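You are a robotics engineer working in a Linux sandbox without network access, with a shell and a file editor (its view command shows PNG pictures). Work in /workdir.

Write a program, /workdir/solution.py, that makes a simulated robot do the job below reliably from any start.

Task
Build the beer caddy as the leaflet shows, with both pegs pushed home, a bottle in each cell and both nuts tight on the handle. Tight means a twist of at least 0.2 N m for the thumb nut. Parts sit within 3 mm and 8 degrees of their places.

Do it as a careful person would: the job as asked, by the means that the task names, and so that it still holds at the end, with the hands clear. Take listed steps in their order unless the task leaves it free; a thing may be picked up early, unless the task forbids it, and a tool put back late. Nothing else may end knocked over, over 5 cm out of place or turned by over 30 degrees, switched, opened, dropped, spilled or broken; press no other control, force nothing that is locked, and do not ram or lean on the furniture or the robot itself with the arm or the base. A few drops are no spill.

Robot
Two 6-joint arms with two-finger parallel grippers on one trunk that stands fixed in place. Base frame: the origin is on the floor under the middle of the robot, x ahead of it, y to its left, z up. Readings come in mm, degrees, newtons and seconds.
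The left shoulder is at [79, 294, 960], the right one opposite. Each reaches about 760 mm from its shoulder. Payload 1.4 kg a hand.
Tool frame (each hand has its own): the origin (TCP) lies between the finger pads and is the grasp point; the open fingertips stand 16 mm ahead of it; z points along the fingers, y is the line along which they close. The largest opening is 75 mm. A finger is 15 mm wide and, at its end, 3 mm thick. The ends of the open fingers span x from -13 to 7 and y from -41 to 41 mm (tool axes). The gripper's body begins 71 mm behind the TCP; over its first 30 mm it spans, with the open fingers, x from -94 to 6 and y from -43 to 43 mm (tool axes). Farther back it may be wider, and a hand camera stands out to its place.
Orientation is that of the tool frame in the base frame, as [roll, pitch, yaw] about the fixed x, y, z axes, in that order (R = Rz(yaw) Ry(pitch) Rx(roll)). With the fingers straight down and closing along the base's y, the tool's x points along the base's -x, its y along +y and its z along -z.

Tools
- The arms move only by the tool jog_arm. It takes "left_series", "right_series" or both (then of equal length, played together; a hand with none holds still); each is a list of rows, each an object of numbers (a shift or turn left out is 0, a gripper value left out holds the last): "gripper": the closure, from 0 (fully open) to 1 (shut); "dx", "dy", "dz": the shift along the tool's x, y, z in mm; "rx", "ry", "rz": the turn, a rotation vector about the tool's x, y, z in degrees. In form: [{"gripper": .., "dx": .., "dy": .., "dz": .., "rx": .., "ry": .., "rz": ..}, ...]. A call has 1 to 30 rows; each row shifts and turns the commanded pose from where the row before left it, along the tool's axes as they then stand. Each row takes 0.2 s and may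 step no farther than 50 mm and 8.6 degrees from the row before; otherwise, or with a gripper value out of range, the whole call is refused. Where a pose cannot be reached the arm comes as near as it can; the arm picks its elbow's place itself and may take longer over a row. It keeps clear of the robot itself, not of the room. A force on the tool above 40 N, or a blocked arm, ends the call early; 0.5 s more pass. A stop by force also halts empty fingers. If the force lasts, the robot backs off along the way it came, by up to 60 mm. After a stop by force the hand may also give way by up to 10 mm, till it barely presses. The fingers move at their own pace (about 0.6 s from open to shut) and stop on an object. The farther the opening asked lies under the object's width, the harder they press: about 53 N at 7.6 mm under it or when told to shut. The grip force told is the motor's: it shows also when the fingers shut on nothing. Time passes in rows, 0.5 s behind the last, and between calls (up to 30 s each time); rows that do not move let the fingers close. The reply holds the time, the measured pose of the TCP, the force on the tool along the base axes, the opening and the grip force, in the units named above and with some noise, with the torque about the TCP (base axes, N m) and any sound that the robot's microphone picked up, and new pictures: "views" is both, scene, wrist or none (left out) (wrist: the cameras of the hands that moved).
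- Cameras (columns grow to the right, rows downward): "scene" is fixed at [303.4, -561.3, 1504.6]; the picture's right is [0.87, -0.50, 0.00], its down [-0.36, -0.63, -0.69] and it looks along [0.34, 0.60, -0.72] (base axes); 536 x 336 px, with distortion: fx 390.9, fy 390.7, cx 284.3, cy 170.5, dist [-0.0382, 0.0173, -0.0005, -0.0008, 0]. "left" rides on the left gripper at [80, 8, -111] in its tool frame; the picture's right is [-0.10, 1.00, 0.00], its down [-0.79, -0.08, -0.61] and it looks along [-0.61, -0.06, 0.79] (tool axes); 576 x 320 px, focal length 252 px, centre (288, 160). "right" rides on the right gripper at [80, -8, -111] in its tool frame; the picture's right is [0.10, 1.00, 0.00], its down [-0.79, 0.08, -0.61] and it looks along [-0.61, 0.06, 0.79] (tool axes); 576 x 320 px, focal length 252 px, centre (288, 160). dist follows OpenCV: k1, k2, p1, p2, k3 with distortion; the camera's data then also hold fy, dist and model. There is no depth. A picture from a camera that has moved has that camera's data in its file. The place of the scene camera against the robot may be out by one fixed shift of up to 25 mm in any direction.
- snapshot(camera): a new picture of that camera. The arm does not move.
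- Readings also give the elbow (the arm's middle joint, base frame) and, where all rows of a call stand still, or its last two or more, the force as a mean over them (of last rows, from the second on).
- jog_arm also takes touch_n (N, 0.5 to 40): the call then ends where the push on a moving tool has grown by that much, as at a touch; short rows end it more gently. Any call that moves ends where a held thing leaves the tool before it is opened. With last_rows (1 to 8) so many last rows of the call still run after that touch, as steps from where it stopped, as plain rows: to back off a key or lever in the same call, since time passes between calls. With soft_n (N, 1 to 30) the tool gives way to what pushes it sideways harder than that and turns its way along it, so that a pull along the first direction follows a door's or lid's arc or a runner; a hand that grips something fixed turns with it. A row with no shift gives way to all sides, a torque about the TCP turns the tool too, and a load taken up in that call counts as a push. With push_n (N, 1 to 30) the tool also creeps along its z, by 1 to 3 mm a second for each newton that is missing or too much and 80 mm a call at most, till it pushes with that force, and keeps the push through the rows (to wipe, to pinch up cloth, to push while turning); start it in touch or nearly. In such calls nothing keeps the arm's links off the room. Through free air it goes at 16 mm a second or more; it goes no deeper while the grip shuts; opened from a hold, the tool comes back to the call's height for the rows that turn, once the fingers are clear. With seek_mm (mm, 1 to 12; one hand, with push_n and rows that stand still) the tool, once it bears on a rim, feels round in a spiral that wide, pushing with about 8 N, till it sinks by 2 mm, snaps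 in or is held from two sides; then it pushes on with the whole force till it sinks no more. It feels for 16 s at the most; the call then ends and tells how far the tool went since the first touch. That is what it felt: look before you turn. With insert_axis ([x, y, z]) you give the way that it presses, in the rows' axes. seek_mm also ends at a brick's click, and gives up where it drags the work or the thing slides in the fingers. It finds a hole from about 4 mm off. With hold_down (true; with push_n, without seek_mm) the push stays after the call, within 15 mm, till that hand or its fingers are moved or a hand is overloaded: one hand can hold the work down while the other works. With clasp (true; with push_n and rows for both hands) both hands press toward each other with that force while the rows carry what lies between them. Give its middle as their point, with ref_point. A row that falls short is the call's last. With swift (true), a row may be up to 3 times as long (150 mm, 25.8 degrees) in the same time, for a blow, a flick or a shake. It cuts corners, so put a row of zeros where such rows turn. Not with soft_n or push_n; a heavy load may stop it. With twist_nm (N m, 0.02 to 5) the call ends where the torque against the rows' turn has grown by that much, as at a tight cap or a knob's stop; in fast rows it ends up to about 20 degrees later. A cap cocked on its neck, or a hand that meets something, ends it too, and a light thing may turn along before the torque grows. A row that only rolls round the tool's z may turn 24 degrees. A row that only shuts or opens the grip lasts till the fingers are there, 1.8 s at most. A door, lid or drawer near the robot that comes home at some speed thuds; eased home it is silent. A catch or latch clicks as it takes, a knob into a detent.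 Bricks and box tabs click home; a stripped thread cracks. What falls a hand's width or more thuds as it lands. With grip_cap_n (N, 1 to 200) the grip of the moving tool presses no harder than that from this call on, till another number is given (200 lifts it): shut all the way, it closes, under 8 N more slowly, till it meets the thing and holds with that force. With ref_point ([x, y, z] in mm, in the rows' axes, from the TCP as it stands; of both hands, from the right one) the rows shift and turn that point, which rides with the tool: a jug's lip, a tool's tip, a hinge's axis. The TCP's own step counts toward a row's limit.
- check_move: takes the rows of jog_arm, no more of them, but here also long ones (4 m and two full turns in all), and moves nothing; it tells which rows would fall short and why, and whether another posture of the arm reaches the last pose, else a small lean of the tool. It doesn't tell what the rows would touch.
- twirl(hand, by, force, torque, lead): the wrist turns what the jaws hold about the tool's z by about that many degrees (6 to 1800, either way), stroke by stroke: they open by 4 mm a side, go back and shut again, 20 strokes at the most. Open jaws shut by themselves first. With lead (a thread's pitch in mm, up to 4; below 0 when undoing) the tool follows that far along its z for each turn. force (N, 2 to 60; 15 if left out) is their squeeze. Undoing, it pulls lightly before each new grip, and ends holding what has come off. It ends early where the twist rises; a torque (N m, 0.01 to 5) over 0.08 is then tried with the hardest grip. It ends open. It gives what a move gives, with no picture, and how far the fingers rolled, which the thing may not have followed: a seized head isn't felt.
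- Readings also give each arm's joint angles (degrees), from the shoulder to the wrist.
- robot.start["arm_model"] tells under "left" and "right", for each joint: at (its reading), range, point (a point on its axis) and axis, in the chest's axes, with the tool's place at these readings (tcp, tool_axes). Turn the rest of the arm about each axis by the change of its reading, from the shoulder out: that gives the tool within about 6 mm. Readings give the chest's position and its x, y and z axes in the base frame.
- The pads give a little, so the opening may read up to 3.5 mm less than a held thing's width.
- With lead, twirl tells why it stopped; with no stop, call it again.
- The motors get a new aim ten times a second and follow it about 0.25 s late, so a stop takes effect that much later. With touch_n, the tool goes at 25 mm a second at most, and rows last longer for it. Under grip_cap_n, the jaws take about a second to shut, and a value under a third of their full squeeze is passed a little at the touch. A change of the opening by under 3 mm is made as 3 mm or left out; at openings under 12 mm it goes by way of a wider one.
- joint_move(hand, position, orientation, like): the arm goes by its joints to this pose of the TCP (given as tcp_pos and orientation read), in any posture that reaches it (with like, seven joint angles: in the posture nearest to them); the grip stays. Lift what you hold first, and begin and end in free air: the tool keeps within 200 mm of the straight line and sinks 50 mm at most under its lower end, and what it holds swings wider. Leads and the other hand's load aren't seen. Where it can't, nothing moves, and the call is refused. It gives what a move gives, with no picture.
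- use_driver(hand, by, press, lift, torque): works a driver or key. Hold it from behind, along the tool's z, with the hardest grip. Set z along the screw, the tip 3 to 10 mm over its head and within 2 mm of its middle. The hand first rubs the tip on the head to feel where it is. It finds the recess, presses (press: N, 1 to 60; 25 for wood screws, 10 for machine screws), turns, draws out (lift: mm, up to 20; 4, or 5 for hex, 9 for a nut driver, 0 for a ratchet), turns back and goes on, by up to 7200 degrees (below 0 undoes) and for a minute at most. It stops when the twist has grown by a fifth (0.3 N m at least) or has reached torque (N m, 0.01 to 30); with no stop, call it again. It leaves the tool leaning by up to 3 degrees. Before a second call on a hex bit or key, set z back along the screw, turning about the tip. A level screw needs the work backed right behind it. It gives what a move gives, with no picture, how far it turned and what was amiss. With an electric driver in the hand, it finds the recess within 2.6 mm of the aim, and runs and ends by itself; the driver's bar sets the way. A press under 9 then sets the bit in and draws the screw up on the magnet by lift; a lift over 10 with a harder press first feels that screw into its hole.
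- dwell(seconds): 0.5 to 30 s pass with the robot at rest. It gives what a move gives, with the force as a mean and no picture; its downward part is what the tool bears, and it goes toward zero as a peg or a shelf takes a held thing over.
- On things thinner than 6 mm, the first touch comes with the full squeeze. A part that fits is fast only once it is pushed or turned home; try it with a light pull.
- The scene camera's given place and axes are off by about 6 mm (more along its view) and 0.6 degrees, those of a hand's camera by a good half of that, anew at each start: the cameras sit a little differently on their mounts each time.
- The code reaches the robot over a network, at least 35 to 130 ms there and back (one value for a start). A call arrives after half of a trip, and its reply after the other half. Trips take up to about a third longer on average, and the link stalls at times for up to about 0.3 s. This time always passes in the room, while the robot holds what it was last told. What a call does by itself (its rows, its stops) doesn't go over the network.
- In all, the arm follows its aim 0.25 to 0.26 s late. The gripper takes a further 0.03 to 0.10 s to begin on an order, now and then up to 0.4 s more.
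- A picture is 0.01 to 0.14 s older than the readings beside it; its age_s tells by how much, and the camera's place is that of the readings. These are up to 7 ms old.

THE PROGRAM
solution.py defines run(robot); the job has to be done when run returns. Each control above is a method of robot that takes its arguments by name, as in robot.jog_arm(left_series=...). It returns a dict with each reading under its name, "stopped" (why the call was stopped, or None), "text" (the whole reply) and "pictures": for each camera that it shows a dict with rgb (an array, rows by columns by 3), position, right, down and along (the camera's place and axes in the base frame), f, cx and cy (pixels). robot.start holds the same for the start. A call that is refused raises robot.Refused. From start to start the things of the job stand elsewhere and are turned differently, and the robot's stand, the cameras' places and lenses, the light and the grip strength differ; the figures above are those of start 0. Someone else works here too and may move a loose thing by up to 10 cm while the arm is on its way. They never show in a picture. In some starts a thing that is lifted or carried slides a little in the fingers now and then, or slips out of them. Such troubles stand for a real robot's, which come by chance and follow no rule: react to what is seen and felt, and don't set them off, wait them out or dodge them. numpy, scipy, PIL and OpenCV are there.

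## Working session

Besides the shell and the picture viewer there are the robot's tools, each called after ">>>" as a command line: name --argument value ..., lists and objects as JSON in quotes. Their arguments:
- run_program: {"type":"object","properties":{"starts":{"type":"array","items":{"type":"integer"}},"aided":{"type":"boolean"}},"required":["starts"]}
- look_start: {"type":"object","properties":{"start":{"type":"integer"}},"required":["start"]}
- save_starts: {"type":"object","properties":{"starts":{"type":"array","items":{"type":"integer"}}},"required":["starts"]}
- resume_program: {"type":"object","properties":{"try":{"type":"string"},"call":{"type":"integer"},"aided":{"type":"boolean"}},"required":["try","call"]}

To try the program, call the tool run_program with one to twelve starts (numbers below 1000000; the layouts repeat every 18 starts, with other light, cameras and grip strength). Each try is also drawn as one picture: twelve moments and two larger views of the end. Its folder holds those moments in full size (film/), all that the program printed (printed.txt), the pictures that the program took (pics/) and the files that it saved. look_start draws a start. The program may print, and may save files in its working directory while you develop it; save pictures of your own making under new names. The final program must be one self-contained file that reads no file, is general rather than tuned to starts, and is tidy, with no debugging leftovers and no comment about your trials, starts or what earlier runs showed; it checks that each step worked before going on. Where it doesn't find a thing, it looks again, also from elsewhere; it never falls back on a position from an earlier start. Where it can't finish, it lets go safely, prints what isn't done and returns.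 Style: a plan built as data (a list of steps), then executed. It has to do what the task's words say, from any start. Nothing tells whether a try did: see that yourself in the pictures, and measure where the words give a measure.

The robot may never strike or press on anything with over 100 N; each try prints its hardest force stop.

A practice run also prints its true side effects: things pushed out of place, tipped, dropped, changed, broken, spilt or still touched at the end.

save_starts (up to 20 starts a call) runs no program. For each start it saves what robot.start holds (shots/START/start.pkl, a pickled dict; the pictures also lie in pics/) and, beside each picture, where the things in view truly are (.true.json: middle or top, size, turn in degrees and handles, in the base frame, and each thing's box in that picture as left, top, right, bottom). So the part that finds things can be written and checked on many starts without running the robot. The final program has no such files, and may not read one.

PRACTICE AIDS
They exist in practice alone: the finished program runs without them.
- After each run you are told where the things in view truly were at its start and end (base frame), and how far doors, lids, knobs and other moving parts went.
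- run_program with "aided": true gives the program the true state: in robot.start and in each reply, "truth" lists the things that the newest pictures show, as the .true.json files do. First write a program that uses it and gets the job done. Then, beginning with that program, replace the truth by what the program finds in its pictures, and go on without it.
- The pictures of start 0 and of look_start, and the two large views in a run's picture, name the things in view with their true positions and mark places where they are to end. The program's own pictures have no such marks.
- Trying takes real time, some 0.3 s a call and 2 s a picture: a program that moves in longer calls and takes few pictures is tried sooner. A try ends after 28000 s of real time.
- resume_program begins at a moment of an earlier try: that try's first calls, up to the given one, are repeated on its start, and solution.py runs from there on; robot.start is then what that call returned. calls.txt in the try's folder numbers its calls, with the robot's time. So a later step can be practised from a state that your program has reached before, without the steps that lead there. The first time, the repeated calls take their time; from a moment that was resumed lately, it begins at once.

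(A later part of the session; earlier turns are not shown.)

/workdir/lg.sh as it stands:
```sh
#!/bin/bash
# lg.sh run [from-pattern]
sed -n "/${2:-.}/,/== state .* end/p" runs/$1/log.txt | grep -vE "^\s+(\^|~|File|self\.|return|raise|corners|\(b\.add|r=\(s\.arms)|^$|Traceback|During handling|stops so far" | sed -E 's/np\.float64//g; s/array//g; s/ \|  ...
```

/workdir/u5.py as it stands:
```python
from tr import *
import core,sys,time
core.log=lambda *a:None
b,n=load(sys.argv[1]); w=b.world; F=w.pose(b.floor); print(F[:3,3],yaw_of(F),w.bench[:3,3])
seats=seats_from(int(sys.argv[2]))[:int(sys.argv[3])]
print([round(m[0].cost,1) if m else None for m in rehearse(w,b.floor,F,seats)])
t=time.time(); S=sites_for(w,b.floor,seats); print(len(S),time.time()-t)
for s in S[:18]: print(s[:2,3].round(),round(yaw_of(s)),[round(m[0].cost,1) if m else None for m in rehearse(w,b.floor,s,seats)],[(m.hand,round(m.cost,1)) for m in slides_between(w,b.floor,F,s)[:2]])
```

```bash
cd /workdir && cat src/pa_fitting.py src/pb_finishing.py src/pc_plan.py
```

```text
# ---------------------------------------------------------------- leading parts into their seats

# How a part is led in. It goes corner first: lead is that corner. profile has rows of (mm still to go,
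# dip of the x side, dip of the y side, yaw), from where it is let go back to where it sets out;
# gates are where it may catch on a rim.
Course = namedtuple("Course", "lead profile gates")
COURSES = {
    "end board": Course((6, 40, 0), [(0, 0, 0, 0), (8, 0, 0, 0), (17, 6, 3, 0), (40, 6, 3, 0)], (20,)),
    "peg": Course((0, 0, 0), [(22, 0, 0, 0), (58, 0, 0, 0)], (38,)),
    "slat": Course((64.5, 4, 0), [(0, 0, 0, 0), (70, 0, 0, 0), (79, 1.5, 7, 0), (104, 1.5, 7, 0)], (84,)),
    "notched divider": Course((59.5, 3, 0), [(0, 0, 0, 0), (1, 0, 0, 0), (6, 1.2, 7, 0), (14, 1.2, 7, 0),
                                             (66, 1.2, 0, 0), (76, 1.2, 0, 16), (100, 1.2, 0, 16)], (80, 8)),
    "forked divider": Course((0, 3, 32), [(23, 0, 5.5, 0), (69, 0, 5.5, 0), (80, 0, 5.5, 28), (100, 0, 5.5, 46)], (64, 32)),
    "bottle": Course((27, 0, 0), [(0, 0, 0, 0), (54, 0, 0, 0), (62, 3, 0, 0), (92, 3, 0, 0)], (72, 64)),
    "handle": Course((66, 0, 0), [(0, 0, 0, 0), (14, 0, 0, 0), (23, 2.5, 0, 0), (52, 2.5, 0, 0)], (32, 26)),
    "nut": Course((0, 0, 0), [(9, 0, 0, 0), (36, 0, 0, 0)], (16,)),
}
MATTERS = {"peg": [1, 1, 1, 0, 0, 0], "nut": [1, 1, 1, 0.3, 0.3, 0], "bottle": [0.6, 0.6, 0.6, 0.6, 0.6, 0]}
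LEEWAY = {"peg": 30, "nut": 15}  # mm by which these may still be off their places once they are let go
WOBBLE = np.array([0.15, 0.15, 0.03, 0.15, 0.5, 0.1])  # of a board in its mortise, along its own axes


class Way:
    """The poses, in the floor's frame, through which a part goes to its seat."""

    def __init__(self, seat, pose, signs=(1, 1, 1)):
        self.seat, self.home, self.signs, self.course = seat, pose, np.array(signs), COURSES[seat.kind]
        self.lead = np.array(self.course.lead) * [*signs[:2], 1]
        self.levels, *self.angles = np.array(self.course.profile, float).T
        self.start, self.end = self.levels[-1], self.levels[0]
        self.strays = np.zeros((2, 3))  # how far the rim at each gate stands off its place

    def pose(self, togo, shift=np.zeros(3), swing=0.0):
        dip_x, dip_y, yaw = self.signs * [np.interp(togo, self.levels, column) for column in self.angles]
        dipped = frame(self.lead, rot("z", swing) @ rot("y", dip_x) @ rot("x", -dip_y)) @ frame(-self.lead)
        stray = self.strays[sum(togo < gate - 4.5 for gate in self.course.gates[:-1])]
        return shifted(self.home @ flat(0, 0, 0, yaw) @ dipped, shift + stray - togo * self.seat.way)

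    def togo(self, pose):
        return float((apply(self.home, self.lead) - apply(pose, self.lead)) @ self.seat.way)


class Fitter(Bench):
    """Brings parts to the caddy and fits them."""

    def on_floor(self, thing):
        return inv(self.world.pose(self.floor)) @ self.world.pose(thing)

    def tool_to(self, thing, pose):
        """The tool's pose that has a held thing at a pose in the floor's frame."""
        return self.world.pose(self.floor) @ pose @ inv(thing.pose)

    def occupant(self, seat):
        """The part that has been put on a seat, if any."""
        return next((thing for thing in members(self.world, self.floor)[1:]
                     if thing.kind == seat.kind and norm(thing.pose[:2, 3] - seat.pose[:2, 3]) < 30), None)

    def touched(self, mm=0.7):
        """Allows that a touch has shifted the caddy and rocked its boards."""
        for floor in self.world.all("floor"):
            unsettle(self.world, floor, mm)
        for board in self.world.all("end board"):
            if board.seat:
                self.world.loosen(board, WOBBLE * min(mm / 0.7, 1), self.world.pose(board))

    def aim_at_studs(self, way):
        """Leads a way to the tips of the studs as they stand, since the boards may lean."""
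        tips = [apply(board.pose, (0, 0, 237)) for board in self.world.all("end board")]
        tips.sort(key=lambda tip: norm(tip - apply(way.home, way.lead)))
        way.strays = np.array([(x - np.copysign(66, x), y, 0) for x, y, _ in tips])

    def best_way(self, hand, thing, seat):
        """Of the like ways in which a held thing may go in, the one that leaves the arm most room."""
        world, room = self.world, gripper_room(self.world, hand, seat.kind)
        home = on_caddy(room, world.pose(self.floor), seat, inv(thing.pose), 1.0).pose
        if home is None:
            raise NoWay(f"the {hand} hand can't bring the {seat.kind} to its place as it holds it")

        def cost(way):
            joints = [world.joints_to(hand, self.tool_to(thing, way.pose(togo))) for togo in way.levels]
            return sum(4 / max(joint_room(q) + 2, 0.1) + 6 / max(room.clearance(q) + 2, 0.1) for q in joints)

        return min((Way(seat, home, signs) for signs in itertools.product((1, -1), repeat=3)), key=cost)

    def doubt_of(self, thing, point):
        """How far off (mm) a thing may stand from where it is thought to be on the caddy; also what counts in that."""
        weights = np.array([1, 1, 0.6, 0.3, 0.3, 0.8]) * MATTERS.get(thing.kind, 1)
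        return np.sqrt(np.diag(self.world.doubt(thing, self.floor, point)) @ weights ** 2 / 3), weights

    def watch(self, hand, thing, way):
        """Looks until it is known closely how a held thing stands to the caddy; gives the hand that sees it best."""
        world, eye = self.world, hand
        tools = [self.tool_to(thing, way.pose(togo)) for togo in (way.seat.entry, way.end)]
        others = [world.joints[hand]] + [world.joints_to(hand, tool) for tool in tools + [backed(tools[-1])]]
        self.look(hand, [thing])
        for _ in range(4):
            point = apply(world.pose(thing), way.lead)
            doubt, weights = self.doubt_of(thing, point)
            if doubt < 0.3:
                break
            eye = other(hand)
            views = Outlook(world, eye, others=others).on_pair(thing, members(world, self.floor), point, weights)
            self.view_from(eye, views, [thing])
        return eye

    def lead_to(self, hand, thing, way, togo, free=True):
        """Moves a held thing along its way, without force."""
        levels = np.linspace(way.togo(self.on_floor(thing)), togo, 5)[1:]
        self.arms.line(hand, *(self.tool_to(thing, way.pose(level)) for level in levels), mm=6, free=free)

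    def press(self, hand, thing, way, steps):
        """Leads a held thing through steps of (mm to go, shift, swing, force); gives how far it has yet to go."""
        world, turn = self.world, self.world.pose(self.floor)[:3, :3]
        point = thing.pose[:3, 3]
        joints = [world.joints_to(hand, self.tool_to(thing, way.pose(*step[:3]))) for step in steps]
        self.arms.send({hand: self.arms.steer(hand, joints, [(point, turn @ step[3]) for step in steps])[0]})
        return way.togo(self.on_floor(thing))

    def lead_in(self, hand, thing, way):
        """Advances a held thing, feeling round wherever it catches; tells whether it got to its place."""
        seat, still = way.seat, np.zeros(3)
        across = np.linalg.svd(seat.way[None])[2][1:]
        togo, stride, effort = way.togo(self.on_floor(thing)), 4.0, 0
        while effort < 6:
            if togo < way.end + 2:
                return True
            goal = max([togo - stride, way.end - 1.5] + [gate - 4 for gate in way.course.gates if gate < togo - 1])
            if effort == 0:
                levels = np.linspace(togo, goal, int((togo - goal) / 3) + 3)[1:]
                steps = [(level, still, 0, 0.5 * seat.way) for level in levels]
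            else:
                goal, force = togo - 2, (1 + 0.3 * effort) * seat.way
                steps = [(goal, 0.6 * effort * side, 0.4 * effort * np.sin(0.3 * turn), force + 0.25 * effort * side)
                         for turn in range(1, 21) for side in [ring(1, 8)[turn % 8] @ across]]
                steps += [(goal, still, 0, force)]
            before, togo = togo, self.press(hand, thing, way, steps + steps[-1:])
            went = before - togo > max(0.5 * (before - goal), 2 if effort else 0)
            stride, effort = (min(2 * stride, 20), 0) if went else (4.0, effort + 1)
        return togo < way.end + 3

    def fit(self, hand, thing, seat):
        """Carries a held thing to its seat, lines it up by eye and leads it in."""
        world, arms = self.world, self.arms
        way = self.best_way(hand, thing, seat)
        tools = [self.tool_to(thing, way.pose(togo)) for togo in (way.start, seat.entry, way.end)]
        self.reach(hand, tools + [backed(tools[-1])])
        for _ in range(3):
            world.loosen(thing, SLID, arms.tool(hand))
            eye = self.watch(hand, thing, way)
            for gap in (8, 3):
                self.lead_to(hand, thing, way, seat.entry + gap)
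                self.look(eye, [thing])
                if seat.kind in ("handle", "nut"):
                    self.aim_at_studs(way)
            arms.settle(hand, self.tool_to(thing, way.pose(seat.entry + 2)), 0.8)
            done = self.lead_in(hand, thing, way)
            self.touched()
            world.loosen(thing, SLID, arms.tool(hand))
            self.look(eye, [thing])
            if done and way.togo(self.on_floor(thing)) < way.end + 4:
                return way
            self.lead_to(hand, thing, way, way.start, free=False)
        raise Changed(f"the {thing.kind} does not go into its place")

    def leave(self, hand, thing, way):
        """Lets go of a thing at its seat."""
        pose = way.pose(way.end) if thing.kind in ("peg", "nut") else way.home
        self.world.put(thing, self.floor, pose, spread(0.3, z=0.5, tilt=0.7, yaw=0.3) + 1.5 * np.abs([*way.seat.way, 0, 0, 0]))
        thing.seat = way.seat
        self.let_go(hand, thing.kind)

    def check(self, thing, pose, within=2.5):
        """Looks until it has seen that a thing on the caddy lies so near to a place."""
        seen, unseen = 0.0, 0.0
        for count, eye in enumerate(HANDS * 3):
            if count >= 2:
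                self.face(thing, eye)
            agreement, outline = self.look(eye, [thing]).get(thing, (0, 0))
            seen, unseen = seen + outline * (agreement > 0.45), unseen + outline * (agreement < 0.2)
            log('   check',thing.kind,eye,'%.2f %.0f'%(agreement,outline),thing.pose[:3,3]-pose[:3,3])
            if count and seen > 8 and norm(thing.pose[:3, 3] - pose[:3, 3]) < within:
                return
        if unseen > 40 + 5 * seen:
            self.lose(thing)
        raise Changed(f"the {thing.kind} is not seen at its place")

    def fetch(self, seats):
        """Takes a part for the first of the seats; loose things are put out of its way, the caddy is moved if need be."""
        world, seat = self.world, seats[0]
        for _ in range(12):
            self.find(seat.kind)
            site, things = world.pose(self.floor), stock(world, seat.kind)
            moves = moves_to(world, seat, site, things)
            if moves and not moves[0].take.blockers + moves[0].give.blockers:
                self.take(moves[0])
                return moves[0].hand
            uses = moves_to(world, seat, site, [None], ignore=things)
            if moves:
                tools = moves[0].take.tools + moves[0].give.tools
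                self.park((moves[0].take.blockers + moves[0].give.blockers)[0], hand_bodies(moves[0].hand, seat.kind, tools))
            elif uses and is_loose(things[0]):
                self.park(min(things, key=lambda thing: norm(world.pose(thing)[:2, 3] - arm_base(uses[0].hand)[:2])), uses=uses)
            else:
                self.move_caddy(seats)
        raise NoWay(f"no way was found to bring the {seat.kind} to its place")

    def add(self, seats):
        """Fits a part to the first of the seats."""
        world, seat = self.world, seats[0]
        if not self.occupant(seat):
            hand = next((hand for hand in HANDS if world.held(hand)), None) or self.fetch(seats)
            self.leave(hand, world.held(hand), self.fit(hand, world.held(hand), seat))
        self.check(self.occupant(seat), seat.pose, LEEWAY.get(seat.kind, 2.5))


# ---------------------------------------------------------------- pressing parts home and tightening the nuts

class Builder(Fitter):
    """Adds the steps that need force."""

    def line_up(self, seats, pegs):
        """Brings shut fingers before the pegs' heads, a hand for each seat; gives their moves."""
        world, arms = self.world, self.arms
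        for _ in range(8):
            moves = [move for seat in seats for move in moves_to(world, seat, world.pose(self.floor), [None], ignore=pegs)[:1]]
            blocked = [move for move in moves if move.give.blockers]
            if len(moves) < len(seats):
                self.move_caddy(seats)
            elif blocked:
                self.park(blocked[0].give.blockers[0], hand_bodies(blocked[0].hand, "push", blocked[0].give.tools))
            else:
                break
        else:
            raise NoWay("the hands have no room to push")

        def tool(seat, move, togo):
            return world.pose(self.floor) @ short_of(seat, togo) @ move.grip

        for seat, move in zip(seats, moves):
            if move is moves[0]:
                self.reach(move.hand, [tool(seat, move, togo) for togo in (seat.entry + 22, 0)], 0)
            else:
                arms.travel(move.hand, world.joints_to(move.hand, tool(seat, move, seat.entry + 22)), 0)
            for _ in range(2):
                self.look(move.hand)
                arms.settle(move.hand, tool(seat, move, seat.entry + 18), 1.5, 2)
        return moves

    def push(self, seats):
        """Pushes pegs in until nothing gives. One hand may only push lightly; two press firmly against each other."""
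        world, arms, pegs = self.world, self.arms, [self.occupant(seat._replace(kind="peg")) for seat in seats]
        moves, floor = self.line_up(seats, pegs), world.pose(self.floor)
        hands, homes = [move.hand for move in moves], [floor @ seat.pose @ move.grip for seat, move in zip(seats, moves)]
        spots = [apply(inv(move.grip), (-30, 0, 0)) for move in moves]
        ways, trims = np.array([floor[:3, :3] @ seat.way for seat in seats]), np.zeros((len(seats), 3))

        def errors():
            return np.array([apply(home, spot) - apply(arms.tool(hand), spot) for hand, home, spot in zip(hands, homes, spots)])

        def togo():
            return (errors() * ways).sum(1)

        def press(forces):
            trims[:] = np.clip(trims + 0.4 * (errors() - togo()[:, None] * ways), -5, 5)
            goals = [shifted(home, shift) for home, shift in zip(homes, trims - (togo()[:, None] - 3) * ways)]
            arms.send({hand: arms.steer(hand, [world.joints_to(hand, goal)] * len(forces),
                                        [(spot, force * way) for force in forces])[0]
                       for hand, goal, spot, way in zip(hands, goals, spots, ways)})

        for force in (1, 2, 3):
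            before = np.inf
            while before - 1.5 > togo().mean() > -5 * len(seats):
                before = togo().mean()
                press([force] * 3)
                log('      push',force,togo(),*map(arms.force,hands))
        if len(seats) > 1:
            press([4, 6, 8, 10, 10, 10, 10, 7, 4, 2, 2])
            log('      push',togo(),*map(arms.force,hands))
        for peg, seat, left in zip(pegs, seats, togo() * (len(seats) < 2)):
            world.put(peg, self.floor, short_of(seat, max(left, 1)), spread(4, 0.3, z=0.3, tilt=0.7, yaw=0.5))
        arms.send({hand: list(np.linspace(arms.aim[hand], world.joints[hand], 4)) for hand in hands})
        self.touched(2.0)
        for hand, way in zip(hands, ways):
            arms.line(hand, shifted(arms.tool(hand), -12 * way), mm=4, free=False)
            arms.withdraw(hand)
        for peg, seat in zip(pegs, seats):
            self.check(peg, seat.pose, 1.8 if len(seats) > 1 else LEEWAY["peg"])

    def peg(self, seats):
        """Starts a peg in its hole; then does the pushes that come next among the seats."""
        self.add(seats)
        pushes = list(itertools.takewhile(lambda seat: seat.kind == "push", seats[1:]))
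        if not all(self.occupant(seat._replace(kind="peg")) for seat in pushes):
            self.turn_round(seats)
            raise Changed("the first peg has come out")
        self.push(pushes)

    def turn_round(self, seats):
        """Turns the caddy end for end, so that the right hand gets at the other peg's hole."""
        if self.occupant(PEG_SEAT):
            self.rename_ends()
        self.move_caddy(seats[:7], seats[7:])

    def turn_nut(self, hand, nut, tools):
        """Leads the shut hand through the poses of a stroke, a few at a time; tells whether the nut got tight.

        The twist (N m) shows both in the torque reading and in how far the soft wrist trails."""
        world, arms, strain = self.world, self.arms, 0.0
        down = apply(inv(tools[0]), world.pose(nut)[:3, 3]), -1.5 * UP
        for first in range(1, len(tools) - 1, 3):
            part = tools[first:first + 3]
            joints = [world.joints_to(hand, tool) for tool in part + part[-1:]]
            arms.send({hand: arms.steer(hand, joints, [down] * len(joints))[0]})
            trailing = STIFFNESS[5] * (difference(part[-1], arms.tool(hand))[1][2] - 0.6)
            twist = (trailing + arms.reply[hand + "_ft_torque"][2]) / 2
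            strain = max(strain + twist - 0.17, 0)
            log('      twist %.2f %.2f'%(twist,strain),np.array(arms.reply[hand+'_ft_torque']),arms.force(hand),difference(part[-1], arms.tool(hand))[0],world.opening[hand])
            if strain > 0.26:
                return True
        return False

    def tighten(self, seats):
        """Turns a nut down its stud, stroke by stroke, until it is tight on the handle."""
        world, arms, nut = self.world, self.arms, self.occupant(seats[0])
        stroke, opening = stroke_round(world, nut), HANDLING["nut"].width + HANDLING["nut"].play
        if stroke is None:
            self.move_caddy(seats)
            raise Changed("no hand could turn the nut")
        hand, grip, turns = stroke
        log('stroke',hand,tilt_of(grip),turns)

        def tools(step=7.2):
            return [flat(*world.pose(nut)[:3, 3], turn) @ grip for turn in np.arange(turns[0], turns[-1] - 1, -step)]

        self.reach(hand, [backed(tools()[0], 25)] + tools(30), opening)
        for count in range(60):
            for mm in (15, 0)[count > 0:]:
                world.loosen(nut, [0.3, 0.3, 0.5, 0, 0, 0])
                self.look(hand, [nut])
                arms.settle(hand, backed(tools()[0], mm), 1.5, 2)
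            log('   nut',self.on_floor(nut)[:3,3],difference(tools(10)[0], arms.tool(hand))[0])
            try:
                tight = arms.grip(hand, 0) > 20 and self.turn_nut(hand, nut, tools())
            finally:
                arms.grip(hand, opening)
                self.touched(0.3)
            if tight:
                arms.withdraw(hand)
                return self.check(nut, seats[0].pose, 3.0)
            arms.follow(hand, [world.joints_to(hand, tool) for tool in tools(8)[::-1]], free=False)
        raise Trouble("the nut does not get tight")

    def recover(self, kind=None):
        """After a mishap: draws the hands back, looks afresh and sets down what is not of the kind needed next."""
        for hand in HANDS:
            self.check_grip(hand)
        self.touched(2.0)
        for hand in HANDS:
            self.arms.withdraw(hand)
            self.look(hand)
        for thing in filter(None, map(self.world.held, HANDS)):
            if thing.kind != kind:
                self.park(thing)

    def carry_out(self, step, seats):
        """Does a step, trying again after each mishap; tells whether it is done."""
        for attempt in range(8):
            try:
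                if attempt:
                    self.recover(seats[0].kind if attempt % 3 else None)
                step.action(self, seats)
                return True
            except (Trouble, self.arms.robot.Refused) as trouble:
                print(f"{step.title}: {trouble}")
        return False

    def clear_hands(self):
        """Sets down what is still held and takes both hands away from the work."""
        for hand in HANDS:
            for action in (self.recover, functools.partial(self.rest, hand)):
                with contextlib.suppress(Trouble, self.arms.robot.Refused):
                    action()


# ---------------------------------------------------------------- the plan

# A step: its title, what does it, and the seats that it serves; the action also gets the seats of the later steps.
Step = namedtuple("Step", "title action seats")
PLAN = [
    Step("slide the floor within reach of both arms", lambda builder, seats: builder.move_caddy(seats[:4], seats[4:]), []),
    *(Step("stand an end board in the floor", Builder.add, [seat]) for seat in BOARD_SEATS),
    Step("push the first peg in", Builder.peg, [PEG_SEAT, PUSHES[1]]),
    Step("turn the caddy round", Builder.turn_round, []),
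    Step("push the second peg in and press both home", Builder.peg, [PEG_SEAT, *PUSHES]),
    *(Step("slide a slat into the grooves", Builder.add, [seat]) for seat in SLAT_SEATS),
    Step("stand the notched divider in its slot", Builder.add, [NOTCHED_SEAT]),
    Step("cross it with the forked divider", Builder.add, [FORKED_SEAT]),
    *(Step("put a bottle into a cell", Builder.add, [seat]) for seat in BOTTLE_SEATS),
    Step("lay the handle over the studs", Builder.add, [HANDLE_SEAT]),
    *(Step("set a nut on its stud", Builder.add, [seat]) for seat in NUT_SEATS),
    *(Step("screw a nut tight", Builder.tighten, [seat]) for seat in NUT_SEATS),
    Step("make sure that the first nut is still tight", Builder.tighten, NUT_SEATS[:1]),
]


def seats_from(number):
    return [seat for step in PLAN[number:] for seat in step.seats]


def run(robot):
    builder = Builder(robot)
    for number, step in enumerate(PLAN):
        if not builder.carry_out(step, seats_from(number)):
            print("Not done: " + "; ".join(step.title for step in PLAN[number:]))
            break
    builder.clear_hands()
```

```bash
cd /workdir && cat src/p7_motion.py src/p4_world.py; cat dev/e2.py dev/log.py
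```

```text
# ---------------------------------------------------------------- moving the arms

STIFFNESS = np.array([1.4, 1.4, 1.4, 0.175, 0.175, 0.175])  # N m for each degree that a joint trails its aim
FRICTION = np.array([0.27, 0.15, 0.1, 0.52, 0.44, 0.41])  # degrees by which it trails when it bears nothing
BEARING = np.array([0.0, 0.077, 0.06, 0.2, 0.05, 0.02])  # further degrees for each N m that it bears
WEIGHTS = {"bottle": 3.9, "end board": 1.4, "nut": 0.5, "slat": 0.4, "handle": 0.4,
           "notched divider": 0.3, "forked divider": 0.3, "peg": 0.05}  # N


def torques(places, axes, point, force):
    return np.cross(axes, point - places) @ force / 1000


def own_weight(tool, places, axes):
    """The torques with which the joints hold up the arm itself."""
    links = [((places[1] + places[2]) / 2, 12.8, 2), ((places[2] + places[3]) / 2, 9.8, 3),
             (places[4], 5.9, 4), (apply(tool, [-30, 0, -110]), 8.8, 6)]
    return sum(torques(places, axes, point, weight * UP) * (np.arange(6) < joints) for point, weight, joints in links)


def eased(count):
    shares = np.arange(1, count + 1) / count
    return shares ** 2 * (3 - 2 * shares)


def stretch(start, end, mm, degrees=3.0):
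    """Poses from one to another, no farther apart than so many mm and degrees."""
    shift, turn = difference(start, end)
    count = int(max(norm(shift) / mm, norm(turn) / degrees)) + 1
    return [between(start, end, share) for share in np.arange(1, count + 1) / count]


def row(before, after):
    step = inv(before) @ after
    return dict(zip(("dx", "dy", "dz", "rx", "ry", "rz"), map(float, (*step[:3, 3], *to_rotvec(step[:3, :3])))))


class Arms:
    """Turns wanted poses into rows for the robot, and keeps the world up with the readings."""

    def __init__(self, robot):
        self.robot, self.world, self.reply = robot, World(), robot.start
        self.world.read(robot.start)
        self.aim = dict(self.world.joints)
        self.sag = {hand: np.array([0, -0.2, 0, 0, 0, 0]) for hand in HANDS}

    def tool(self, hand):
        return self.world.pose(self.world.tool[hand])

    def force(self, hand):
        return np.array(self.reply[hand + "_ft_force"])

    def commands(self, hand, aims):
        """The commanded poses from now on through these aims; a step too long for one row is split."""
        poses = [tool_at(hand, self.aim[hand])]
        for joints in aims:
            poses += stretch(poses[-1], tool_at(hand, joints), 49.5, 8.5)
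        return poses

    def send(self, aims, opening=None, **options):
        """Plays each hand's list of aims, and keeps track of where the commands have got to."""
        series = {hand: self.commands(hand, joints) for hand, joints in aims.items()}
        count = max(map(len, series.values()))
        extra = {} if opening is None else {"gripper": float(np.clip(1 - opening / 75, 0, 1))}
        for first in range(0, count - 1, 30):
            part = {hand: (poses + poses[-1:] * count)[first:min(first + 31, count)] for hand, poses in series.items()}
            self.reply = self.robot.jog_arm(
                **{hand + "_series": [row(*step) | extra for step in zip(poses, poses[1:])] for hand, poses in part.items()},
                **options)
            self.world.read(self.reply)
            short = re.search(r"\(row (\d+): ([^;]*); short by ([\d.]+) mm", self.reply["text"])
            for hand, poses in part.items():
                pose = poses[-1]
                if short:
                    before, after = poses[int(short[1]) - 1:][:2]
                    pose = between(after, before, min(float(short[3]) / max(norm(difference(before, after)[0]), 0.1), 1))
                self.aim[hand] = joints_for(hand, pose)
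            if reason := self.reply["stopped"]:
                self.aim |= {hand: self.steer(hand, [self.world.joints[hand]])[0][-1] for hand in part}
                self.restate_aims()
                raise Stopped(f"an arm was stopped: {reason}")
            if any("leant" in key for key in self.reply):
                raise Stopped("an arm leant on something")
            if short:
                raise NoWay(short[2])

    def restate_aims(self):
        """Commands the aims outright, since a stop has replaced them by poses that are not known closely."""
        for hand in HANDS:
            pose = tool_at(hand, self.aim[hand])
            orientation = Rotation.from_matrix(pose[:3, :3]).as_euler("xyz", degrees=True)
            with contextlib.suppress(self.robot.Refused):
                self.reply = self.robot.joint_move(hand=hand, position=pose[:3, 3].tolist(), orientation=orientation.tolist(),
                                                   like=list(self.reply[hand + "_joint angles"]))
        self.world.read(self.reply)

    def steer(self, hand, way, pushes=None):
        """Aims that make the joints pass through the angles of a way in spite of load and friction.

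        pushes: for each of them, a point in the tool's frame and the force (N) to be exerted there.
        Also gives the way in which each joint went last."""
        aims, now, ways, held = [], self.world.joints[hand], np.zeros(6), self.world.held(hand)
        for number, joints in enumerate(way):
            moving = np.abs(joints - now) > 0.05
            ways, now = np.where(moving, np.sign(joints - now), ways), np.where(moving, joints, now)
            tool, places, axes = chain(hand, joints)
            loads = [] if pushes is None else [pushes[number]]
            if held and self.world.opening[hand] > 2:
                loads.append((apply(held.pose, held.shape.corners.mean(0) * [1, 1, 0.8]), WEIGHTS[held.kind] * UP))
            load = sum(torques(places, axes, apply(tool, point), force) for point, force in loads)
            friction = FRICTION + BEARING * np.abs(own_weight(tool, places, axes) + load)
            aims.append(joints + self.sag[hand] + load / STIFFNESS + ways * friction)
        # An arm that rests far from its aim counts as blocked, so friction is left to bear part of a heavy load.
        eases = [joints + self.sag[hand] + load / STIFFNESS - share * np.sign(load) * friction for share in (0.3, 0.55, 0.8)]
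        near = [aim for aim in aims[-1:] + eases if norm(difference(tool, tool_at(hand, aim))[0]) < 42] + eases[-1:]
        aims += near[:near[0] is not aims[-1]]
        return aims, ways

    def follow(self, hand, way, opening=None, free=True):
        """Leads the joints along a way; in free air, this also tells how they sag."""
        aims, ways = self.steer(hand, list(way) + [way[-1]])
        self.send({hand: aims}, opening)
        if free and way[-1][2] > 42:
            self.sag[hand] = self.sag[hand] + 0.3 * np.abs(ways) * np.clip(way[-1] - self.world.joints[hand], -0.6, 0.6)

    def line(self, hand, *tools, mm=10.0, opening=None, free=True):
        """Moves the tool in straight lines through these poses, by so many mm a row."""
        corners = (self.tool(hand),) + tools
        poses = [pose for start, end in zip(corners, tools) for pose in stretch(start, end, mm, 0.3 * mm)]
        self.follow(hand, [self.world.joints_to(hand, pose) for pose in poses], opening, free)

    def settle(self, hand, tool, within=1.2, tries=3):
        """Nudges the tool until it is so near to a pose."""
        for _ in range(tries):
            shift, turn = difference(self.tool(hand), tool)
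            if norm(shift) < within and norm(turn) < 0.6 * within:
                return
            self.line(hand, tool, mm=3)

    def travel(self, hand, joints, opening=None):
        """Goes to these joint angles by a free way."""
        widest = max(self.world.opening[hand], opening or 0)
        corners = Room(self.world, hand, widest).way(self.world.joints[hand], joints)
        speed, way = 0.6 if self.world.held(hand) else 0.9, []
        for start, end in zip(corners, corners[1:]):
            poses = [tool_at(hand, angles) for angles in np.linspace(start, end, 9)]
            steps = [difference(a, b) for a, b in zip(poses, poses[1:])]
            rows = 8 * max(max(norm(shift) / 49, norm(turn) / 8.4) for shift, turn in steps) / speed
            way += list(start + np.outer(eased(int(1.4 * rows) + 2), end - start))
        self.follow(hand, way, opening)

    def withdraw(self, hand):
        """Draws the hand straight out from among the things."""
        way = Room(self.world, hand).way_out(self.world.joints[hand])
        if way:
            self.follow(hand, way, free=False)

    def grip(self, hand, opening, **options):
        """Opens or shuts the fingers where the hand stands; gives the opening that they have reached."""
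        self.send({hand: [self.aim[hand]] * 2}, opening, **options)
        return self.world.opening[hand]

    def picture(self, hand):
        return View(self.robot.snapshot(camera=hand)["pictures"][hand])


# ---------------------------------------------------------------- what is known, and how well

FLEX = np.array([1.3, 1.3, 1.3, 0.25, 0.25, 0.25])
EXACT = np.zeros(6)


def spread(x, y=None, z=0.1, tilt=0.1, yaw=0.1):
    return np.array([x, x if y is None else y, z, tilt, tilt, yaw])


def carried(jacobian, lever):
    """The errors of a frame's origin, taken to a point that is fixed to the frame."""
    return np.vstack([jacobian[:3] + np.radians(np.cross(jacobian[3:].T, lever)).T, jacobian[3:]])


def camera_mount(hand):
    place = np.array([80.0, 8.0 * side_of(hand), -111.5])
    along = unit([0, 0, -7.9] - place)
    right = unit(np.cross(along, UP))
    return frame(place, np.c_[right, np.cross(along, right), along])


class Thing:
    """A body or frame; its pose is kept relative to its parent (a thing, a hand's name or None)."""

    def __init__(self, kind, pose, parent, slot):
        self.kind, self.pose, self.parent, self.slot = kind, pose, parent, slot
        self.misses = 0
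        self.seat = None

    @property
    def shape(self):
        return SHAPES[self.kind]


class World:
    """A Kalman filter over the arms' hidden errors and the poses of all things."""

    def __init__(self):
        self.cov = np.zeros((0, 0))
        self.random = np.random.default_rng(1)
        self.frames, self.things = [], []
        self.bench = None
        self.joints, self.opening, self.offsets, self.offset_slot = {}, {}, {}, {}
        self.flex, self.tool, self.camera, self.fingers = {}, {}, {}, {}
        for hand in HANDS:
            self.offsets[hand], self.offset_slot[hand] = np.zeros(6), self.grow([1.2, 1.5, 1.5, 2, 2, 2])
            self.flex[hand] = self.frame("flex", frame(), hand, FLEX)
            self.tool[hand] = self.frame("tool", frame(), self.flex[hand], spread(2.5, z=2.5, tilt=1.5, yaw=1.5))
            self.camera[hand] = self.frame("camera", camera_mount(hand), self.tool[hand],
                                           spread(2.8, z=3.2, tilt=0.35, yaw=0.35))
            self.fingers[hand] = [self.frame(kind, frame(), self.tool[hand], spread(0.1, 0.25))
                                  for kind in ("finger +", "finger -")]

    def grow(self, deviations):
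        self.cov = np.pad(self.cov, (0, 6))
        self.cov[-6:, -6:] = np.diag(np.square(deviations))
        return slice(len(self.cov) - 6, len(self.cov))

    def frame(self, kind, pose, parent, deviations):
        self.frames.append(Thing(kind, pose, parent, self.grow(deviations)))
        return self.frames[-1]

    def add(self, kind, pose, deviations, parent=None):
        self.things.append(self.frame(kind, pose, parent, deviations))
        return self.things[-1]

    def all(self, kind):
        return [thing for thing in self.things if thing.kind == kind]

    def held(self, hand):
        return next((thing for thing in self.things if thing.parent is self.tool[hand]), None)

    def snapshot(self):
        return (self.cov.copy(), dict(self.offsets), list(self.things), [(f, f.pose) for f in self.frames])

    def restore(self, snapshot):
        cov, offsets, things, frames = snapshot
        self.cov, self.offsets, self.things = cov.copy(), dict(offsets), list(things)
        self.frames = [thing for thing, _ in frames]
        for thing, pose in frames:
            thing.pose = pose

    def pose(self, thing):
        if thing is None:
            return frame()
        if thing in HANDS:
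            return tool_at(thing, self.joints[thing] + self.offsets[thing])
        return self.pose(thing.parent) @ thing.pose

    def locate(self, thing):
        """A thing's pose in the base frame, and how the state's errors shift and turn it."""
        jacobian = np.zeros((6, len(self.cov)))
        if thing is None:
            return frame(), jacobian
        if thing in HANDS:
            tool, places, axes = chain(thing, self.joints[thing] + self.offsets[thing])
            jacobian[:, self.offset_slot[thing]] = np.c_[np.radians(np.cross(axes, tool[:3, 3] - places)), axes].T
            return tool, jacobian
        parent, jacobian = self.locate(thing.parent)
        jacobian = carried(jacobian, parent[:3, :3] @ thing.pose[:3, 3])
        jacobian[:3, thing.slot.start:thing.slot.start + 3] += parent[:3, :3]
        jacobian[3:, thing.slot.start + 3:thing.slot.stop] += parent[:3, :3]
        return parent @ thing.pose, jacobian

    def relative(self, thing, base):
        """How the state's errors move a thing against another one, along the base frame's axes."""
        (pose, own), (there, common) = self.locate(thing), self.locate(base)
        return own - carried(common, pose[:3, 3] - there[:3, 3])

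    def doubt(self, thing, base, point):
        """Covariance of a thing's shift at a point, and of its turn, against another thing."""
        jacobian = carried(self.relative(thing, base), point - self.pose(thing)[:3, 3])
        return jacobian @ self.cov @ jacobian.T

    def correct(self, error):
        for hand in HANDS:
            self.offsets[hand] = self.offsets[hand] + error[self.offset_slot[hand]]
        for thing in self.frames:
            step = error[thing.slot]
            thing.pose = frame(thing.pose[:3, 3] + step[:3], from_rotvec(step[3:]) @ thing.pose[:3, :3])

    def loosen(self, thing, deviations, about=None):
        """Adds doubt to a thing's pose, in the given frame or else along the base's axes."""
        origin = self.pose(thing)[:3, 3]
        about = frame(origin) if about is None else about
        root = carried(np.kron(np.eye(2), about[:3, :3]) * deviations, origin - about[:3, 3])
        root = np.kron(np.eye(2), self.pose(thing.parent)[:3, :3].T) @ root
        self.cov[thing.slot, thing.slot] += root @ root.T

    def tie(self, thing, jacobian):
        """Makes a thing's error follow from the state's errors as the jacobian tells."""
        rows = jacobian @ self.cov
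        self.cov[thing.slot], self.cov[:, thing.slot] = rows, rows.T
        self.cov[thing.slot, thing.slot] = rows @ jacobian.T

    def attach(self, thing, parent):
        """From now on the thing moves with this parent."""
        jacobian, there = self.relative(thing, parent), self.pose(parent)
        thing.pose, thing.parent = inv(there) @ self.pose(thing), parent
        self.tie(thing, np.kron(np.eye(2), there[:3, :3].T) @ jacobian)

    def put(self, thing, parent, pose, deviations):
        """Forgets what was known of a thing; its doubt is given along the parent's axes."""
        thing.pose, thing.parent, thing.misses = pose, parent, 0
        self.cov[thing.slot], self.cov[:, thing.slot] = 0, 0
        self.cov[thing.slot, thing.slot] = np.diag(np.square(deviations))

    def read(self, reply):
        """Takes in the arms' readings; the further an arm went, the less is known of its flex."""
        for hand in HANDS:
            turn = Rotation.from_euler("xyz", reply[hand + "_orientation"], degrees=True).as_matrix()
            joints = joints_for(hand, frame(reply[hand + "_tcp_pos"], turn))
            kept = np.exp(-norm(joints - self.joints.get(hand, joints)) / 90)
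            self.joints[hand], self.opening[hand] = joints, reply[hand + "_gripper_width"]
            flex = self.flex[hand]
            flex.pose = between(frame(), flex.pose, kept)
            self.cov[flex.slot] *= kept
            self.cov[:, flex.slot] *= kept
            self.cov[flex.slot, flex.slot] += np.diag((1 - kept ** 2) * FLEX ** 2)
            for finger, way in zip(self.fingers[hand], (1, -1)):
                finger.pose = frame((0, way * self.opening[hand] / 2, 0))

    def tool_for(self, hand, joints):
        """Where the tool truly is when the joints read so."""
        return tool_at(hand, joints + self.offsets[hand]) @ self.flex[hand].pose @ self.tool[hand].pose

    def joints_to(self, hand, tool):
        return joints_for(hand, tool @ inv(self.flex[hand].pose @ self.tool[hand].pose)) - self.offsets[hand]

    def arm_bodies(self, hand, joints, opening):
        """An arm as (shape, pose) bodies: two fingers, the hand, its camera and the links."""
        tool = self.tool_for(hand, joints)
        bodies = [(shape, tool @ pose) for shape, pose in gripper_bodies(hand, opening)]
        _, places, axes = chain(hand, joints + self.offsets[hand])
        return bodies + [(SHAPES[kind], link_frame(start, end, axes[1]))
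                         for start, end, kind in zip(places[1:4], places[2:5], ("link", "link", "wrist"))]

    def bodies(self, viewer):
        """All that a hand's camera may see, as things and as (shape, pose) bodies."""
        things = self.things + self.fingers["left"] + self.fingers["right"]
        bodies = [(thing.shape, self.pose(thing)) for thing in things]
        bodies.append((SHAPES[viewer + " hand"], self.pose(self.tool[viewer])))
        hand = other(viewer)
        return things, bodies + self.arm_bodies(hand, self.joints[hand], self.opening[hand])[2:]

    def fit(self, hand, view, group, least=0.45):
        """Matches a group of things to a view and learns from those that agree with it.

        Gives, for each thing in view, the agreement and the amount of outline that it rests on."""
        relative = np.vstack([self.relative(thing, self.camera[hand]) for thing in group])
        values, ways = np.linalg.eigh(relative @ self.cov @ relative.T)
        ways, sizes = ways[:, values > 1e-5], np.sqrt(values[values > 1e-5])
        gain, root = self.cov @ relative.T @ (ways / sizes), (ways * sizes).reshape(len(group), 6, -1)
        before, error = self.snapshot(), np.zeros(len(sizes))
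        for turn in range(3):
            things, bodies = self.bodies(hand)
            numbers = [things.index(thing) for thing in group]
            edges = Edges(view, self.pose(self.camera[hand]), bodies, numbers)
            if edges.weight.sum() < 2:
                self.restore(before)
                return {}
            effect = np.zeros((len(edges.body), len(sizes)))
            for number, block in zip(numbers, root):
                own = edges.body == number
                lever = edges.point[own] - bodies[number][1][:3, 3]
                effect[own] = np.c_[edges.pull[own], np.radians(np.cross(lever, edges.pull[own]))] @ block
            chosen, start = np.arange(len(effect)), -effect @ error
            reach = np.clip(3 * np.percentile(np.linalg.norm(effect, axis=1), 85), 4, 45)
            edges.measure(int(reach if turn == 0 else min(reach, 7)))
            if turn == 0:
                error = edges.search(chosen, start, effect, self.random)
            error, _ = edges.settle(chosen, start, effect, error)
            expected = start + effect @ error
            self.restore(before)
            if np.percentile(np.abs(expected), 90) < 1.5 or turn == 2:
                break
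            self.correct(gain @ error)
        scores, trusted = {}, np.zeros(len(effect), bool)
        for thing, number in zip(group, numbers):
            own = edges.body == number
            if edges.weight[own].sum() >= 2:
                scores[thing] = edges.agreement(own, expected[own]), float(edges.weight[own].sum())
                trusted |= own & (scores[thing][0] >= least)
        if trusted.any():
            effect = effect[trusted]
            error, weight = edges.settle(chosen[trusted], start[trusted], effect, error, (0.9, 0.7))
            left = np.linalg.inv(np.eye(len(error)) + (effect.T * weight) @ effect)
            self.correct(gain @ error)
            self.cov -= gain @ (np.eye(len(error)) - left) @ gain.T
            self.cov = (self.cov + self.cov.T) / 2
        return scores
def run(robot):
    t=time.time()
    if STATE:
        b,n=_load(STATE,None); b.arms.robot=Proxy(robot,n); b.world.read(robot.start); b.arms.reply=robot.start
    else: b=Builder(Proxy(robot))
    try:
        for i in TODO:
            if isinstance(i,str): exec(i); continue
            if not b.carry_out(PLAN[i],seats_from(i)): print('GAVE UP at',i); break
        if i==len(PLAN)-1 or not STATE: b.clear_hands()
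    except Exception as e: log(traceback.format_exc()); print('CRASH',repr(e))
    finish(b); print('real %.0f cpu %.0f'%(time.time()-t,time.process_time()))
import pickle,time,sys,os,traceback
np.set_printoptions(precision=2,suppress=True,linewidth=200)
LOGF=open('log.txt','w')
def log(*a): print(*a,file=LOGF,flush=True)
class Proxy:
    def __init__(s,r,n=0): s.r=r; s.n=n; s.start=r.start; s.Refused=r.Refused; s.t=r.start.get('time',0); s.last={}
    def __getattr__(s,k):
        f=getattr(s.r,k)
        def g(**kw):
            out=f(**kw); s.n+=1; s.t=out.get('time',s.t); s.last=out
            if out.get('stopped'): log('   STOP',s.n,out['stopped'])
            for l in out['text'].split('\n'):
                if l.strip() and l.split(':')[0] not in out and k!='snapshot': log('   TEXT',s.n,l[:300])
            for key in out:
                if not re.match(r'(left|right)_|chest|time|text|taken|stopped|pictures|(left|right) joints allow',key): log('   NOTE',s.n,key,out[key])
            return out
        return g
def _draw(w,hand,view,s=1.5):
    things,bodies=w.bodies(hand)
    E=Edges(view,w.pose(w.camera[hand]),bodies,list(range(len(things))))
    im=cv2.resize(view.rgb[:,:,::-1].copy(),None,fx=s,fy=s,interpolation=cv2.INTER_CUBIC)
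    if len(E.pixel):
        E.measure(3); ch=np.arange(len(E.pixel)); wt=E.nearest(ch,ch*0.,0.9)[1]
        for p,x in zip(E.pixel,wt):
            cv2.circle(im,tuple(np.round(((p+0.5)*s-0.5)*8).astype(int)),7,(0,0,255) if x<0.3 else (0,255,0),-1,cv2.LINE_AA,3)
    return np.ascontiguousarray(im[::-1,::-1])
CALLS=[]
def _dump(o,f):
    import pickle
    class P(pickle.Pickler):
        def persistent_id(s,x):
            if isinstance(x,Shape): return ('S',[k for k,v in SHAPES.items() if v is x][0])
            if isinstance(x,Proxy): return ('R',)
            if isinstance(x,type) and globals().get(x.__name__) is x and x.__module__==Thing.__module__: return ('C',x.__name__)
    with open(f,'wb') as h: P(h).dump(o)
def _load(f,robot=None):
    class U(pickle.Unpickler):
        def persistent_load(s,p): return SHAPES[p[1]] if p[0]=='S' else robot if p[0]=='R' else globals()[p[1]]
    return U(open(f,'rb')).load()
def save(b,name=''):
    r=b.arms.robot; b.arms.reply={k:v for k,v in b.arms.reply.items() if k!='pictures'}
    _dump((b,r.n),f's{r.n:04d}.pkl'); log(f'== state {r.n} t={r.t} {name}')
def _wrap(cls,name,show):
    f=getattr(cls,name)
    def g(s,*a,**k):
        r=(s.arms if hasattr(s,'arms') else s).robot; log(f'[{r.n} {r.t:.0f}s] {name}',show(*a,**k)); return f(s,*a,**k)
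    setattr(cls,name,g)
_look=Bench.look
def look(s,hand,watched=(),view=None):
    view=view or s.arms.picture(hand); r=s.arms.robot; t=time.process_time()
    _dump((s.world,hand,view.rgb,view.f,list(watched)),f'w{r.n:04d}.pkl') if not os.path.exists(f'w{r.n:04d}.pkl') and not (len(watched) and watched[0].kind=='nut' and watched[0].seat) else 0
    sc=_look(s,hand,watched,view)
    log(f'   look {r.n} {hand} {time.process_time()-t:.1f}s',' '.join(f'{t.kind[:6]}:{a:.2f}/{o:.0f}' for t,(a,o) in sc.items() if o>4 and (a<0.6 or t in watched or t.parent in s.world.tool.values())),'| missing',*[m.members[-1][0] for m in missing(s.world)])
    cv2.imwrite(f'o{r.n:04d}.jpg',_draw(s.world,hand,view),[1,88]); return sc
Bench.look=look
_send=Arms.send
def send(s,aims,opening=None,**o):
    before=dict(s.world.joints); out=_send(s,aims,opening,**o)
    CALLS.append(dict(n=s.robot.n,aims=aims,before=before,after=dict(s.world.joints),opening=opening,held={h:getattr(s.world.held(h),'kind',None) for h in HANDS},reply={k:v for k,v in s.reply.items() if k not in('pictures','text')}))
    return out
Arms.send=send
_follow=Arms.follow
def follow(s,hand,way,opening=None,free=True):
    _follow(s,hand,way,opening,free); CALLS[-1].update(way=list(way),free=free,hand=hand)
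    d,t=difference(tool_at(hand,way[-1]),tool_at(hand,s.world.joints[hand]))
    if norm(d)>3.5 or norm(t)>1: log(f'      move {s.robot.n} {hand} rows {len(way)} err',d.round(1),t.round(1),'F',s.force(hand),'w',s.world.opening[hand])
Arms.follow=follow
_wrap(Bench,'grasp',lambda m:(m.hand,m.thing.kind,m.take.pose[:3,3].round(),round(m.cost,1)))
_wrap(Bench,'set_down',lambda m:(m.give.pose[:3,3].round(),round(yaw_of(m.give.pose))))
_wrap(Bench,'slide',lambda m:(m.give.pose[-1][:3,3].round(),round(yaw_of(m.give.pose[-1]))))
_wrap(Bench,'rest',lambda h:h)
def finish(b):
    pickle.dump(CALLS,open('calls.pkl','wb')); save(b,'end')
    for t in b.world.things:
        P=b.world.pose(t); log(t.kind,P[:3,3].round(1),round(yaw_of(P),1),round(tilt_of(P),1))
_wrap(Fitter,'fit',lambda h,t,s:(h,s.kind))
_wrap(Fitter,'leave',lambda h,t,w:(h,t.kind))
def rel(s,thing,way):
    P=s.on_floor(thing); togo=way.togo(P); Q=way.pose(togo); d=apply(P,way.lead)-apply(Q,way.lead); t=difference(Q,P)[1]
    sd=np.sqrt(np.diag(s.world.doubt(thing,s.floor,apply(s.world.pose(thing),way.lead))))
    return f'togo {togo:.1f} off {d.round(1)} turn {t.round(1)} sd {sd.round(2)}'
_press=Fitter.press
def press(s,hand,thing,way,steps):
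    out=_press(s,hand,thing,way,steps)
    log(f'      press {s.arms.robot.n} rows {len(steps)} goal {steps[-1][0]:.1f} f {norm(steps[-1][3]):.1f} ->',rel(s,thing,way).split(' sd')[0],'F',s.arms.force(hand))
    if os.environ.get('PEEK',PEEK): s.look(other(hand),[thing]); log('        seen',rel(s,thing,way))
    return out
PEEK=False
Fitter.press=press
_lead=Fitter.lead_in
def lead_in(s,hand,thing,way):
    log('   lead_in',way.signs,rel(s,thing,way)); return _lead(s,hand,thing,way)
Fitter.lead_in=lead_in
_watch=Fitter.watch
def watch(s,hand,thing,way,*a,**k):
    log('   before watch',rel(s,thing,way)); e=_watch(s,hand,thing,way,*a,**k); log('   after watch',rel(s,thing,way)); return e
Fitter.watch=watch
_carry=Builder.carry_out
def carry_out(s,step,seats):
    i=[k for k,x in enumerate(PLAN) if x is step][0]
    def action(b,seats):
        try: step.action(b,seats)
        except Exception as e:
            log('TROUBLE',i,repr(e),'>'.join(f.name for f in traceback.extract_tb(e.__traceback__)[1:] if f.name!='g')); save(b,'trouble %d'%i); raise
    ok=_carry(s,step._replace(action=action,title='%d'%i),seats); save(s,'step %d %s'%(i,ok)); return ok
Builder.carry_out=carry_out
_recover=Builder.recover
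def recover(s,kind=None):
    log('recover',kind)
    try: _recover(s,kind)
    except Exception as e: log('TROUBLE in recover',repr(e),'>'.join(f.name for f in traceback.extract_tb(e.__traceback__)[1:] if f.name!='g')); raise
Builder.recover=recover
```

```bash
cd /workdir && export OMP_NUM_THREADS=1 && ls runs/032_start6/s*.pkl && W=200 ./lg.sh 032_start6 | grep -v "look " | head -60; python u5.py runs/032_start6/s0091.pkl 3 20;
```

```text
runs/032_start6/s0002.pkl
runs/032_start6/s0004.pkl
runs/032_start6/s0043.pkl
runs/032_start6/s0091.pkl
runs/032_start6/s0093.pkl
runs/032_start6/s0095.pkl
runs/032_start6/s0097.pkl
runs/032_start6/s0099.pkl
runs/032_start6/s0101.pkl
runs/032_start6/s0103.pkl
runs/032_start6/s0105.pkl
runs/032_start6/s0113.pkl
== state 2 t=11.3 step 0 True
[2 11s] grasp ('left', 'end board', ([645., 201., 744.]), (2.2))
TROUBLE 1 Changed('the end board has been moved') add>fetch>take>grasp
== state 4 t=24.9 trouble 1
recover end board
[14 44s] grasp ('left', 'end board', ([643., 202., 744.]), (2.1))
[22 58s] fit ('left', 'end board')
[22 58s] rest right
 before watch togo 39.9 off [-1.2 -3.6 0. ] turn [-0.8 0.8 -0.1] sd [6.88 1.59 2.32 0.28 2.1 0.38]
 after watch togo 38.9 off [ 0.2 -4.2 0. ] turn [-0.2 0. 0.2] sd [0.25 0.4 0.2 0.09 0.09 0.16]
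 lead_in [1 1 1] togo 19.5 off [0.3 2.8 0. ] turn [ 0.5 -0.3 0.2] sd [0.44 0.49 0.38 0.11 0.1 0.13]
 press 36 rows 4 goal 15.5 f 0.5 -> togo 12.7 off [-0.9 0.7 0. ] turn [-0.8 1.7 -0.1] F [-0.8 1.8 -0.9]
 press 37 rows 5 goal 4.7 f 0.5 -> togo 0.8 off [-0.4 1.7 0. ] turn [ 0.2 -0. -0.3] F [-0.6 1.6 0. ]
[38 87s] leave ('left', 'end board')
 check end board left 0.79 10 [ 0.02 -0.04 -0.03]
 check end board right 0.84 83 [-0.02 -0.23 -0.11]
== state 43 t=92.2 step 1 True
[54 125s] grasp ('left', 'end board', ([636., 278., 744.]), (3.0))
[62 135s] fit ('left', 'end board')
 before watch togo 40.6 off [-2.6 -1.3 0. ] turn [-0.3 0.6 -0.1] sd [7.53 1.65 2.27 0.28 2.21 0.39]
 move 67 right rows 19 err [ 1.1 -0.6 3.4] [-0.2 -0.7 -0. ] F [-0.4 0. -0.1] w 75.0
 after watch togo 39.7 off [-3.2 0.1 0. ] turn [-0.2 0. 0.5] sd [0.18 0.27 0.21 0.09 0.09 0.1 ]
 move 69 left rows 4 err [ 1.1 -0.8 4.2] [-0.3 -0.5 -0. ] F [ 1.8 -0.6 -0.9] w 11.5
 lead_in [-1 -1 1] togo 22.2 off [-3.5 0.8 0. ] turn [-0. 0.2 -0.3] sd [0.43 0.51 0.41 0.12 0.1 0.13]
 press 76 rows 4 goal 18.2 f 0.5 -> togo 19.6 off [ 3.2 -0.4 0. ] turn [-0. -0.4 0.2] F [-0.2 0. 1.1]
 press 77 rows 5 goal 11.6 f 0.5 -> togo 19.6 off [0.5 0.9 0. ] turn [ 1.4 -3.4 -0.5] F [-1.9 1.5 0.3]
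 press 78 rows 22 goal 17.6 f 1.3 -> togo 20.4 off [-0.4 1.6 0. ] turn [ 0.2 -0.1 -0.2] F [ 1.9 -0.6 0.4]
 press 79 rows 22 goal 18.4 f 1.6 -> togo 14.3 off [-2.6 1.6 0. ] turn [-0.4 2. 0. ] F [ 2.8 -1.5 -1.2]
 press 80 rows 5 goal 6.3 f 0.5 -> togo 4.2 off [-1.3 2.3 0. ] turn [ 0.4 0.3 -0.4] F [-2.8 1.5 -2. ]
 press 81 rows 4 goal -1.5 f 0.5 -> togo 2.4 off [-1.3 1. 0. ] turn [-0.1 0.2 -0.1] F [ 2.2 -1.6 0.2]
 press 82 rows 22 goal 0.4 f 1.3 -> togo 2.3 off [-1.1 2. 0. ] turn [ 0. 0.1 -0. ] F [ 2.9 -2. 0.2]
 press 83 rows 22 goal 0.3 f 1.6 -> togo 2.4 off [-0.5 1.2 0. ] turn [ 0.1 -0. -0.2] F [ 0.6 -1.1 0.9]
 press 84 rows 22 goal 0.4 f 1.9 -> togo 2.3 off [-1.2 1.3 0. ] turn [ 0.1 -0.1 -0.2] F [ 2.3 -1. 1.4]
 press 85 rows 22 goal 0.3 f 2.2 -> togo 1.9 off [-1.5 1.5 0. ] turn [ 0. -0.1 -0.2] F [ 1.6 -1.8 2.1]
[86 203s] leave ('left', 'end board')
 check end board left 0.87 54 [ 0.14 -0.01 -0.19]
 check end board right 0.85 81 [ 0.05 -0.19 -0.09]
== state 91 t=207.2 step 2 True
TROUBLE 3 NoWay('there is no place for the caddy that the arms can reach') peg>add>fetch>move_caddy
== state 91 t=207.2 trouble 3
recover peg
TROUBLE 3 NoWay('there is no place for the caddy that the arms can reach') peg>add>fetch>move_caddy
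== state 93 t=207.2 trouble 3
recover peg
TROUBLE 3 NoWay('there is no place for the caddy that the arms can reach') peg>add>fetch>move_caddy
== state 95 t=207.2 trouble 3
recover None
TROUBLE 3 NoWay('there is no place for the caddy that the arms can reach') peg>add>fetch>move_caddy
== state 97 t=207.2 trouble 3
recover peg
TROUBLE 3 NoWay('there is no place for the caddy that the arms can reach') peg>add>fetch>move_caddy
== state 99 t=207.2 trouble 3
recover peg
TROUBLE 3 NoWay('there is no place for the caddy that the arms can reach') peg>add>fetch>move_caddy
== state 101 t=207.2 trouble 3
recover None
TROUBLE 3 NoWay('there is no place for the caddy that the arms can reach') peg>add>fetch>move_caddy
== state 103 t=207.2 trouble 3
recover peg
TROUBLE 3 NoWay('there is no place for the caddy that the arms can reach') peg>add>fetch>move_caddy
[594.27 -43.55 740.08] 89.8256855485312 [453.45 222.81 740.04]
[None, None, None, None, None, None, None, None, None, None, None, np.float64(1.9), np.float64(1.3), None, np.float64(1.5), None, np.float64(1.6), None, np.float64(1.6)]
0 2.0008933544158936
```

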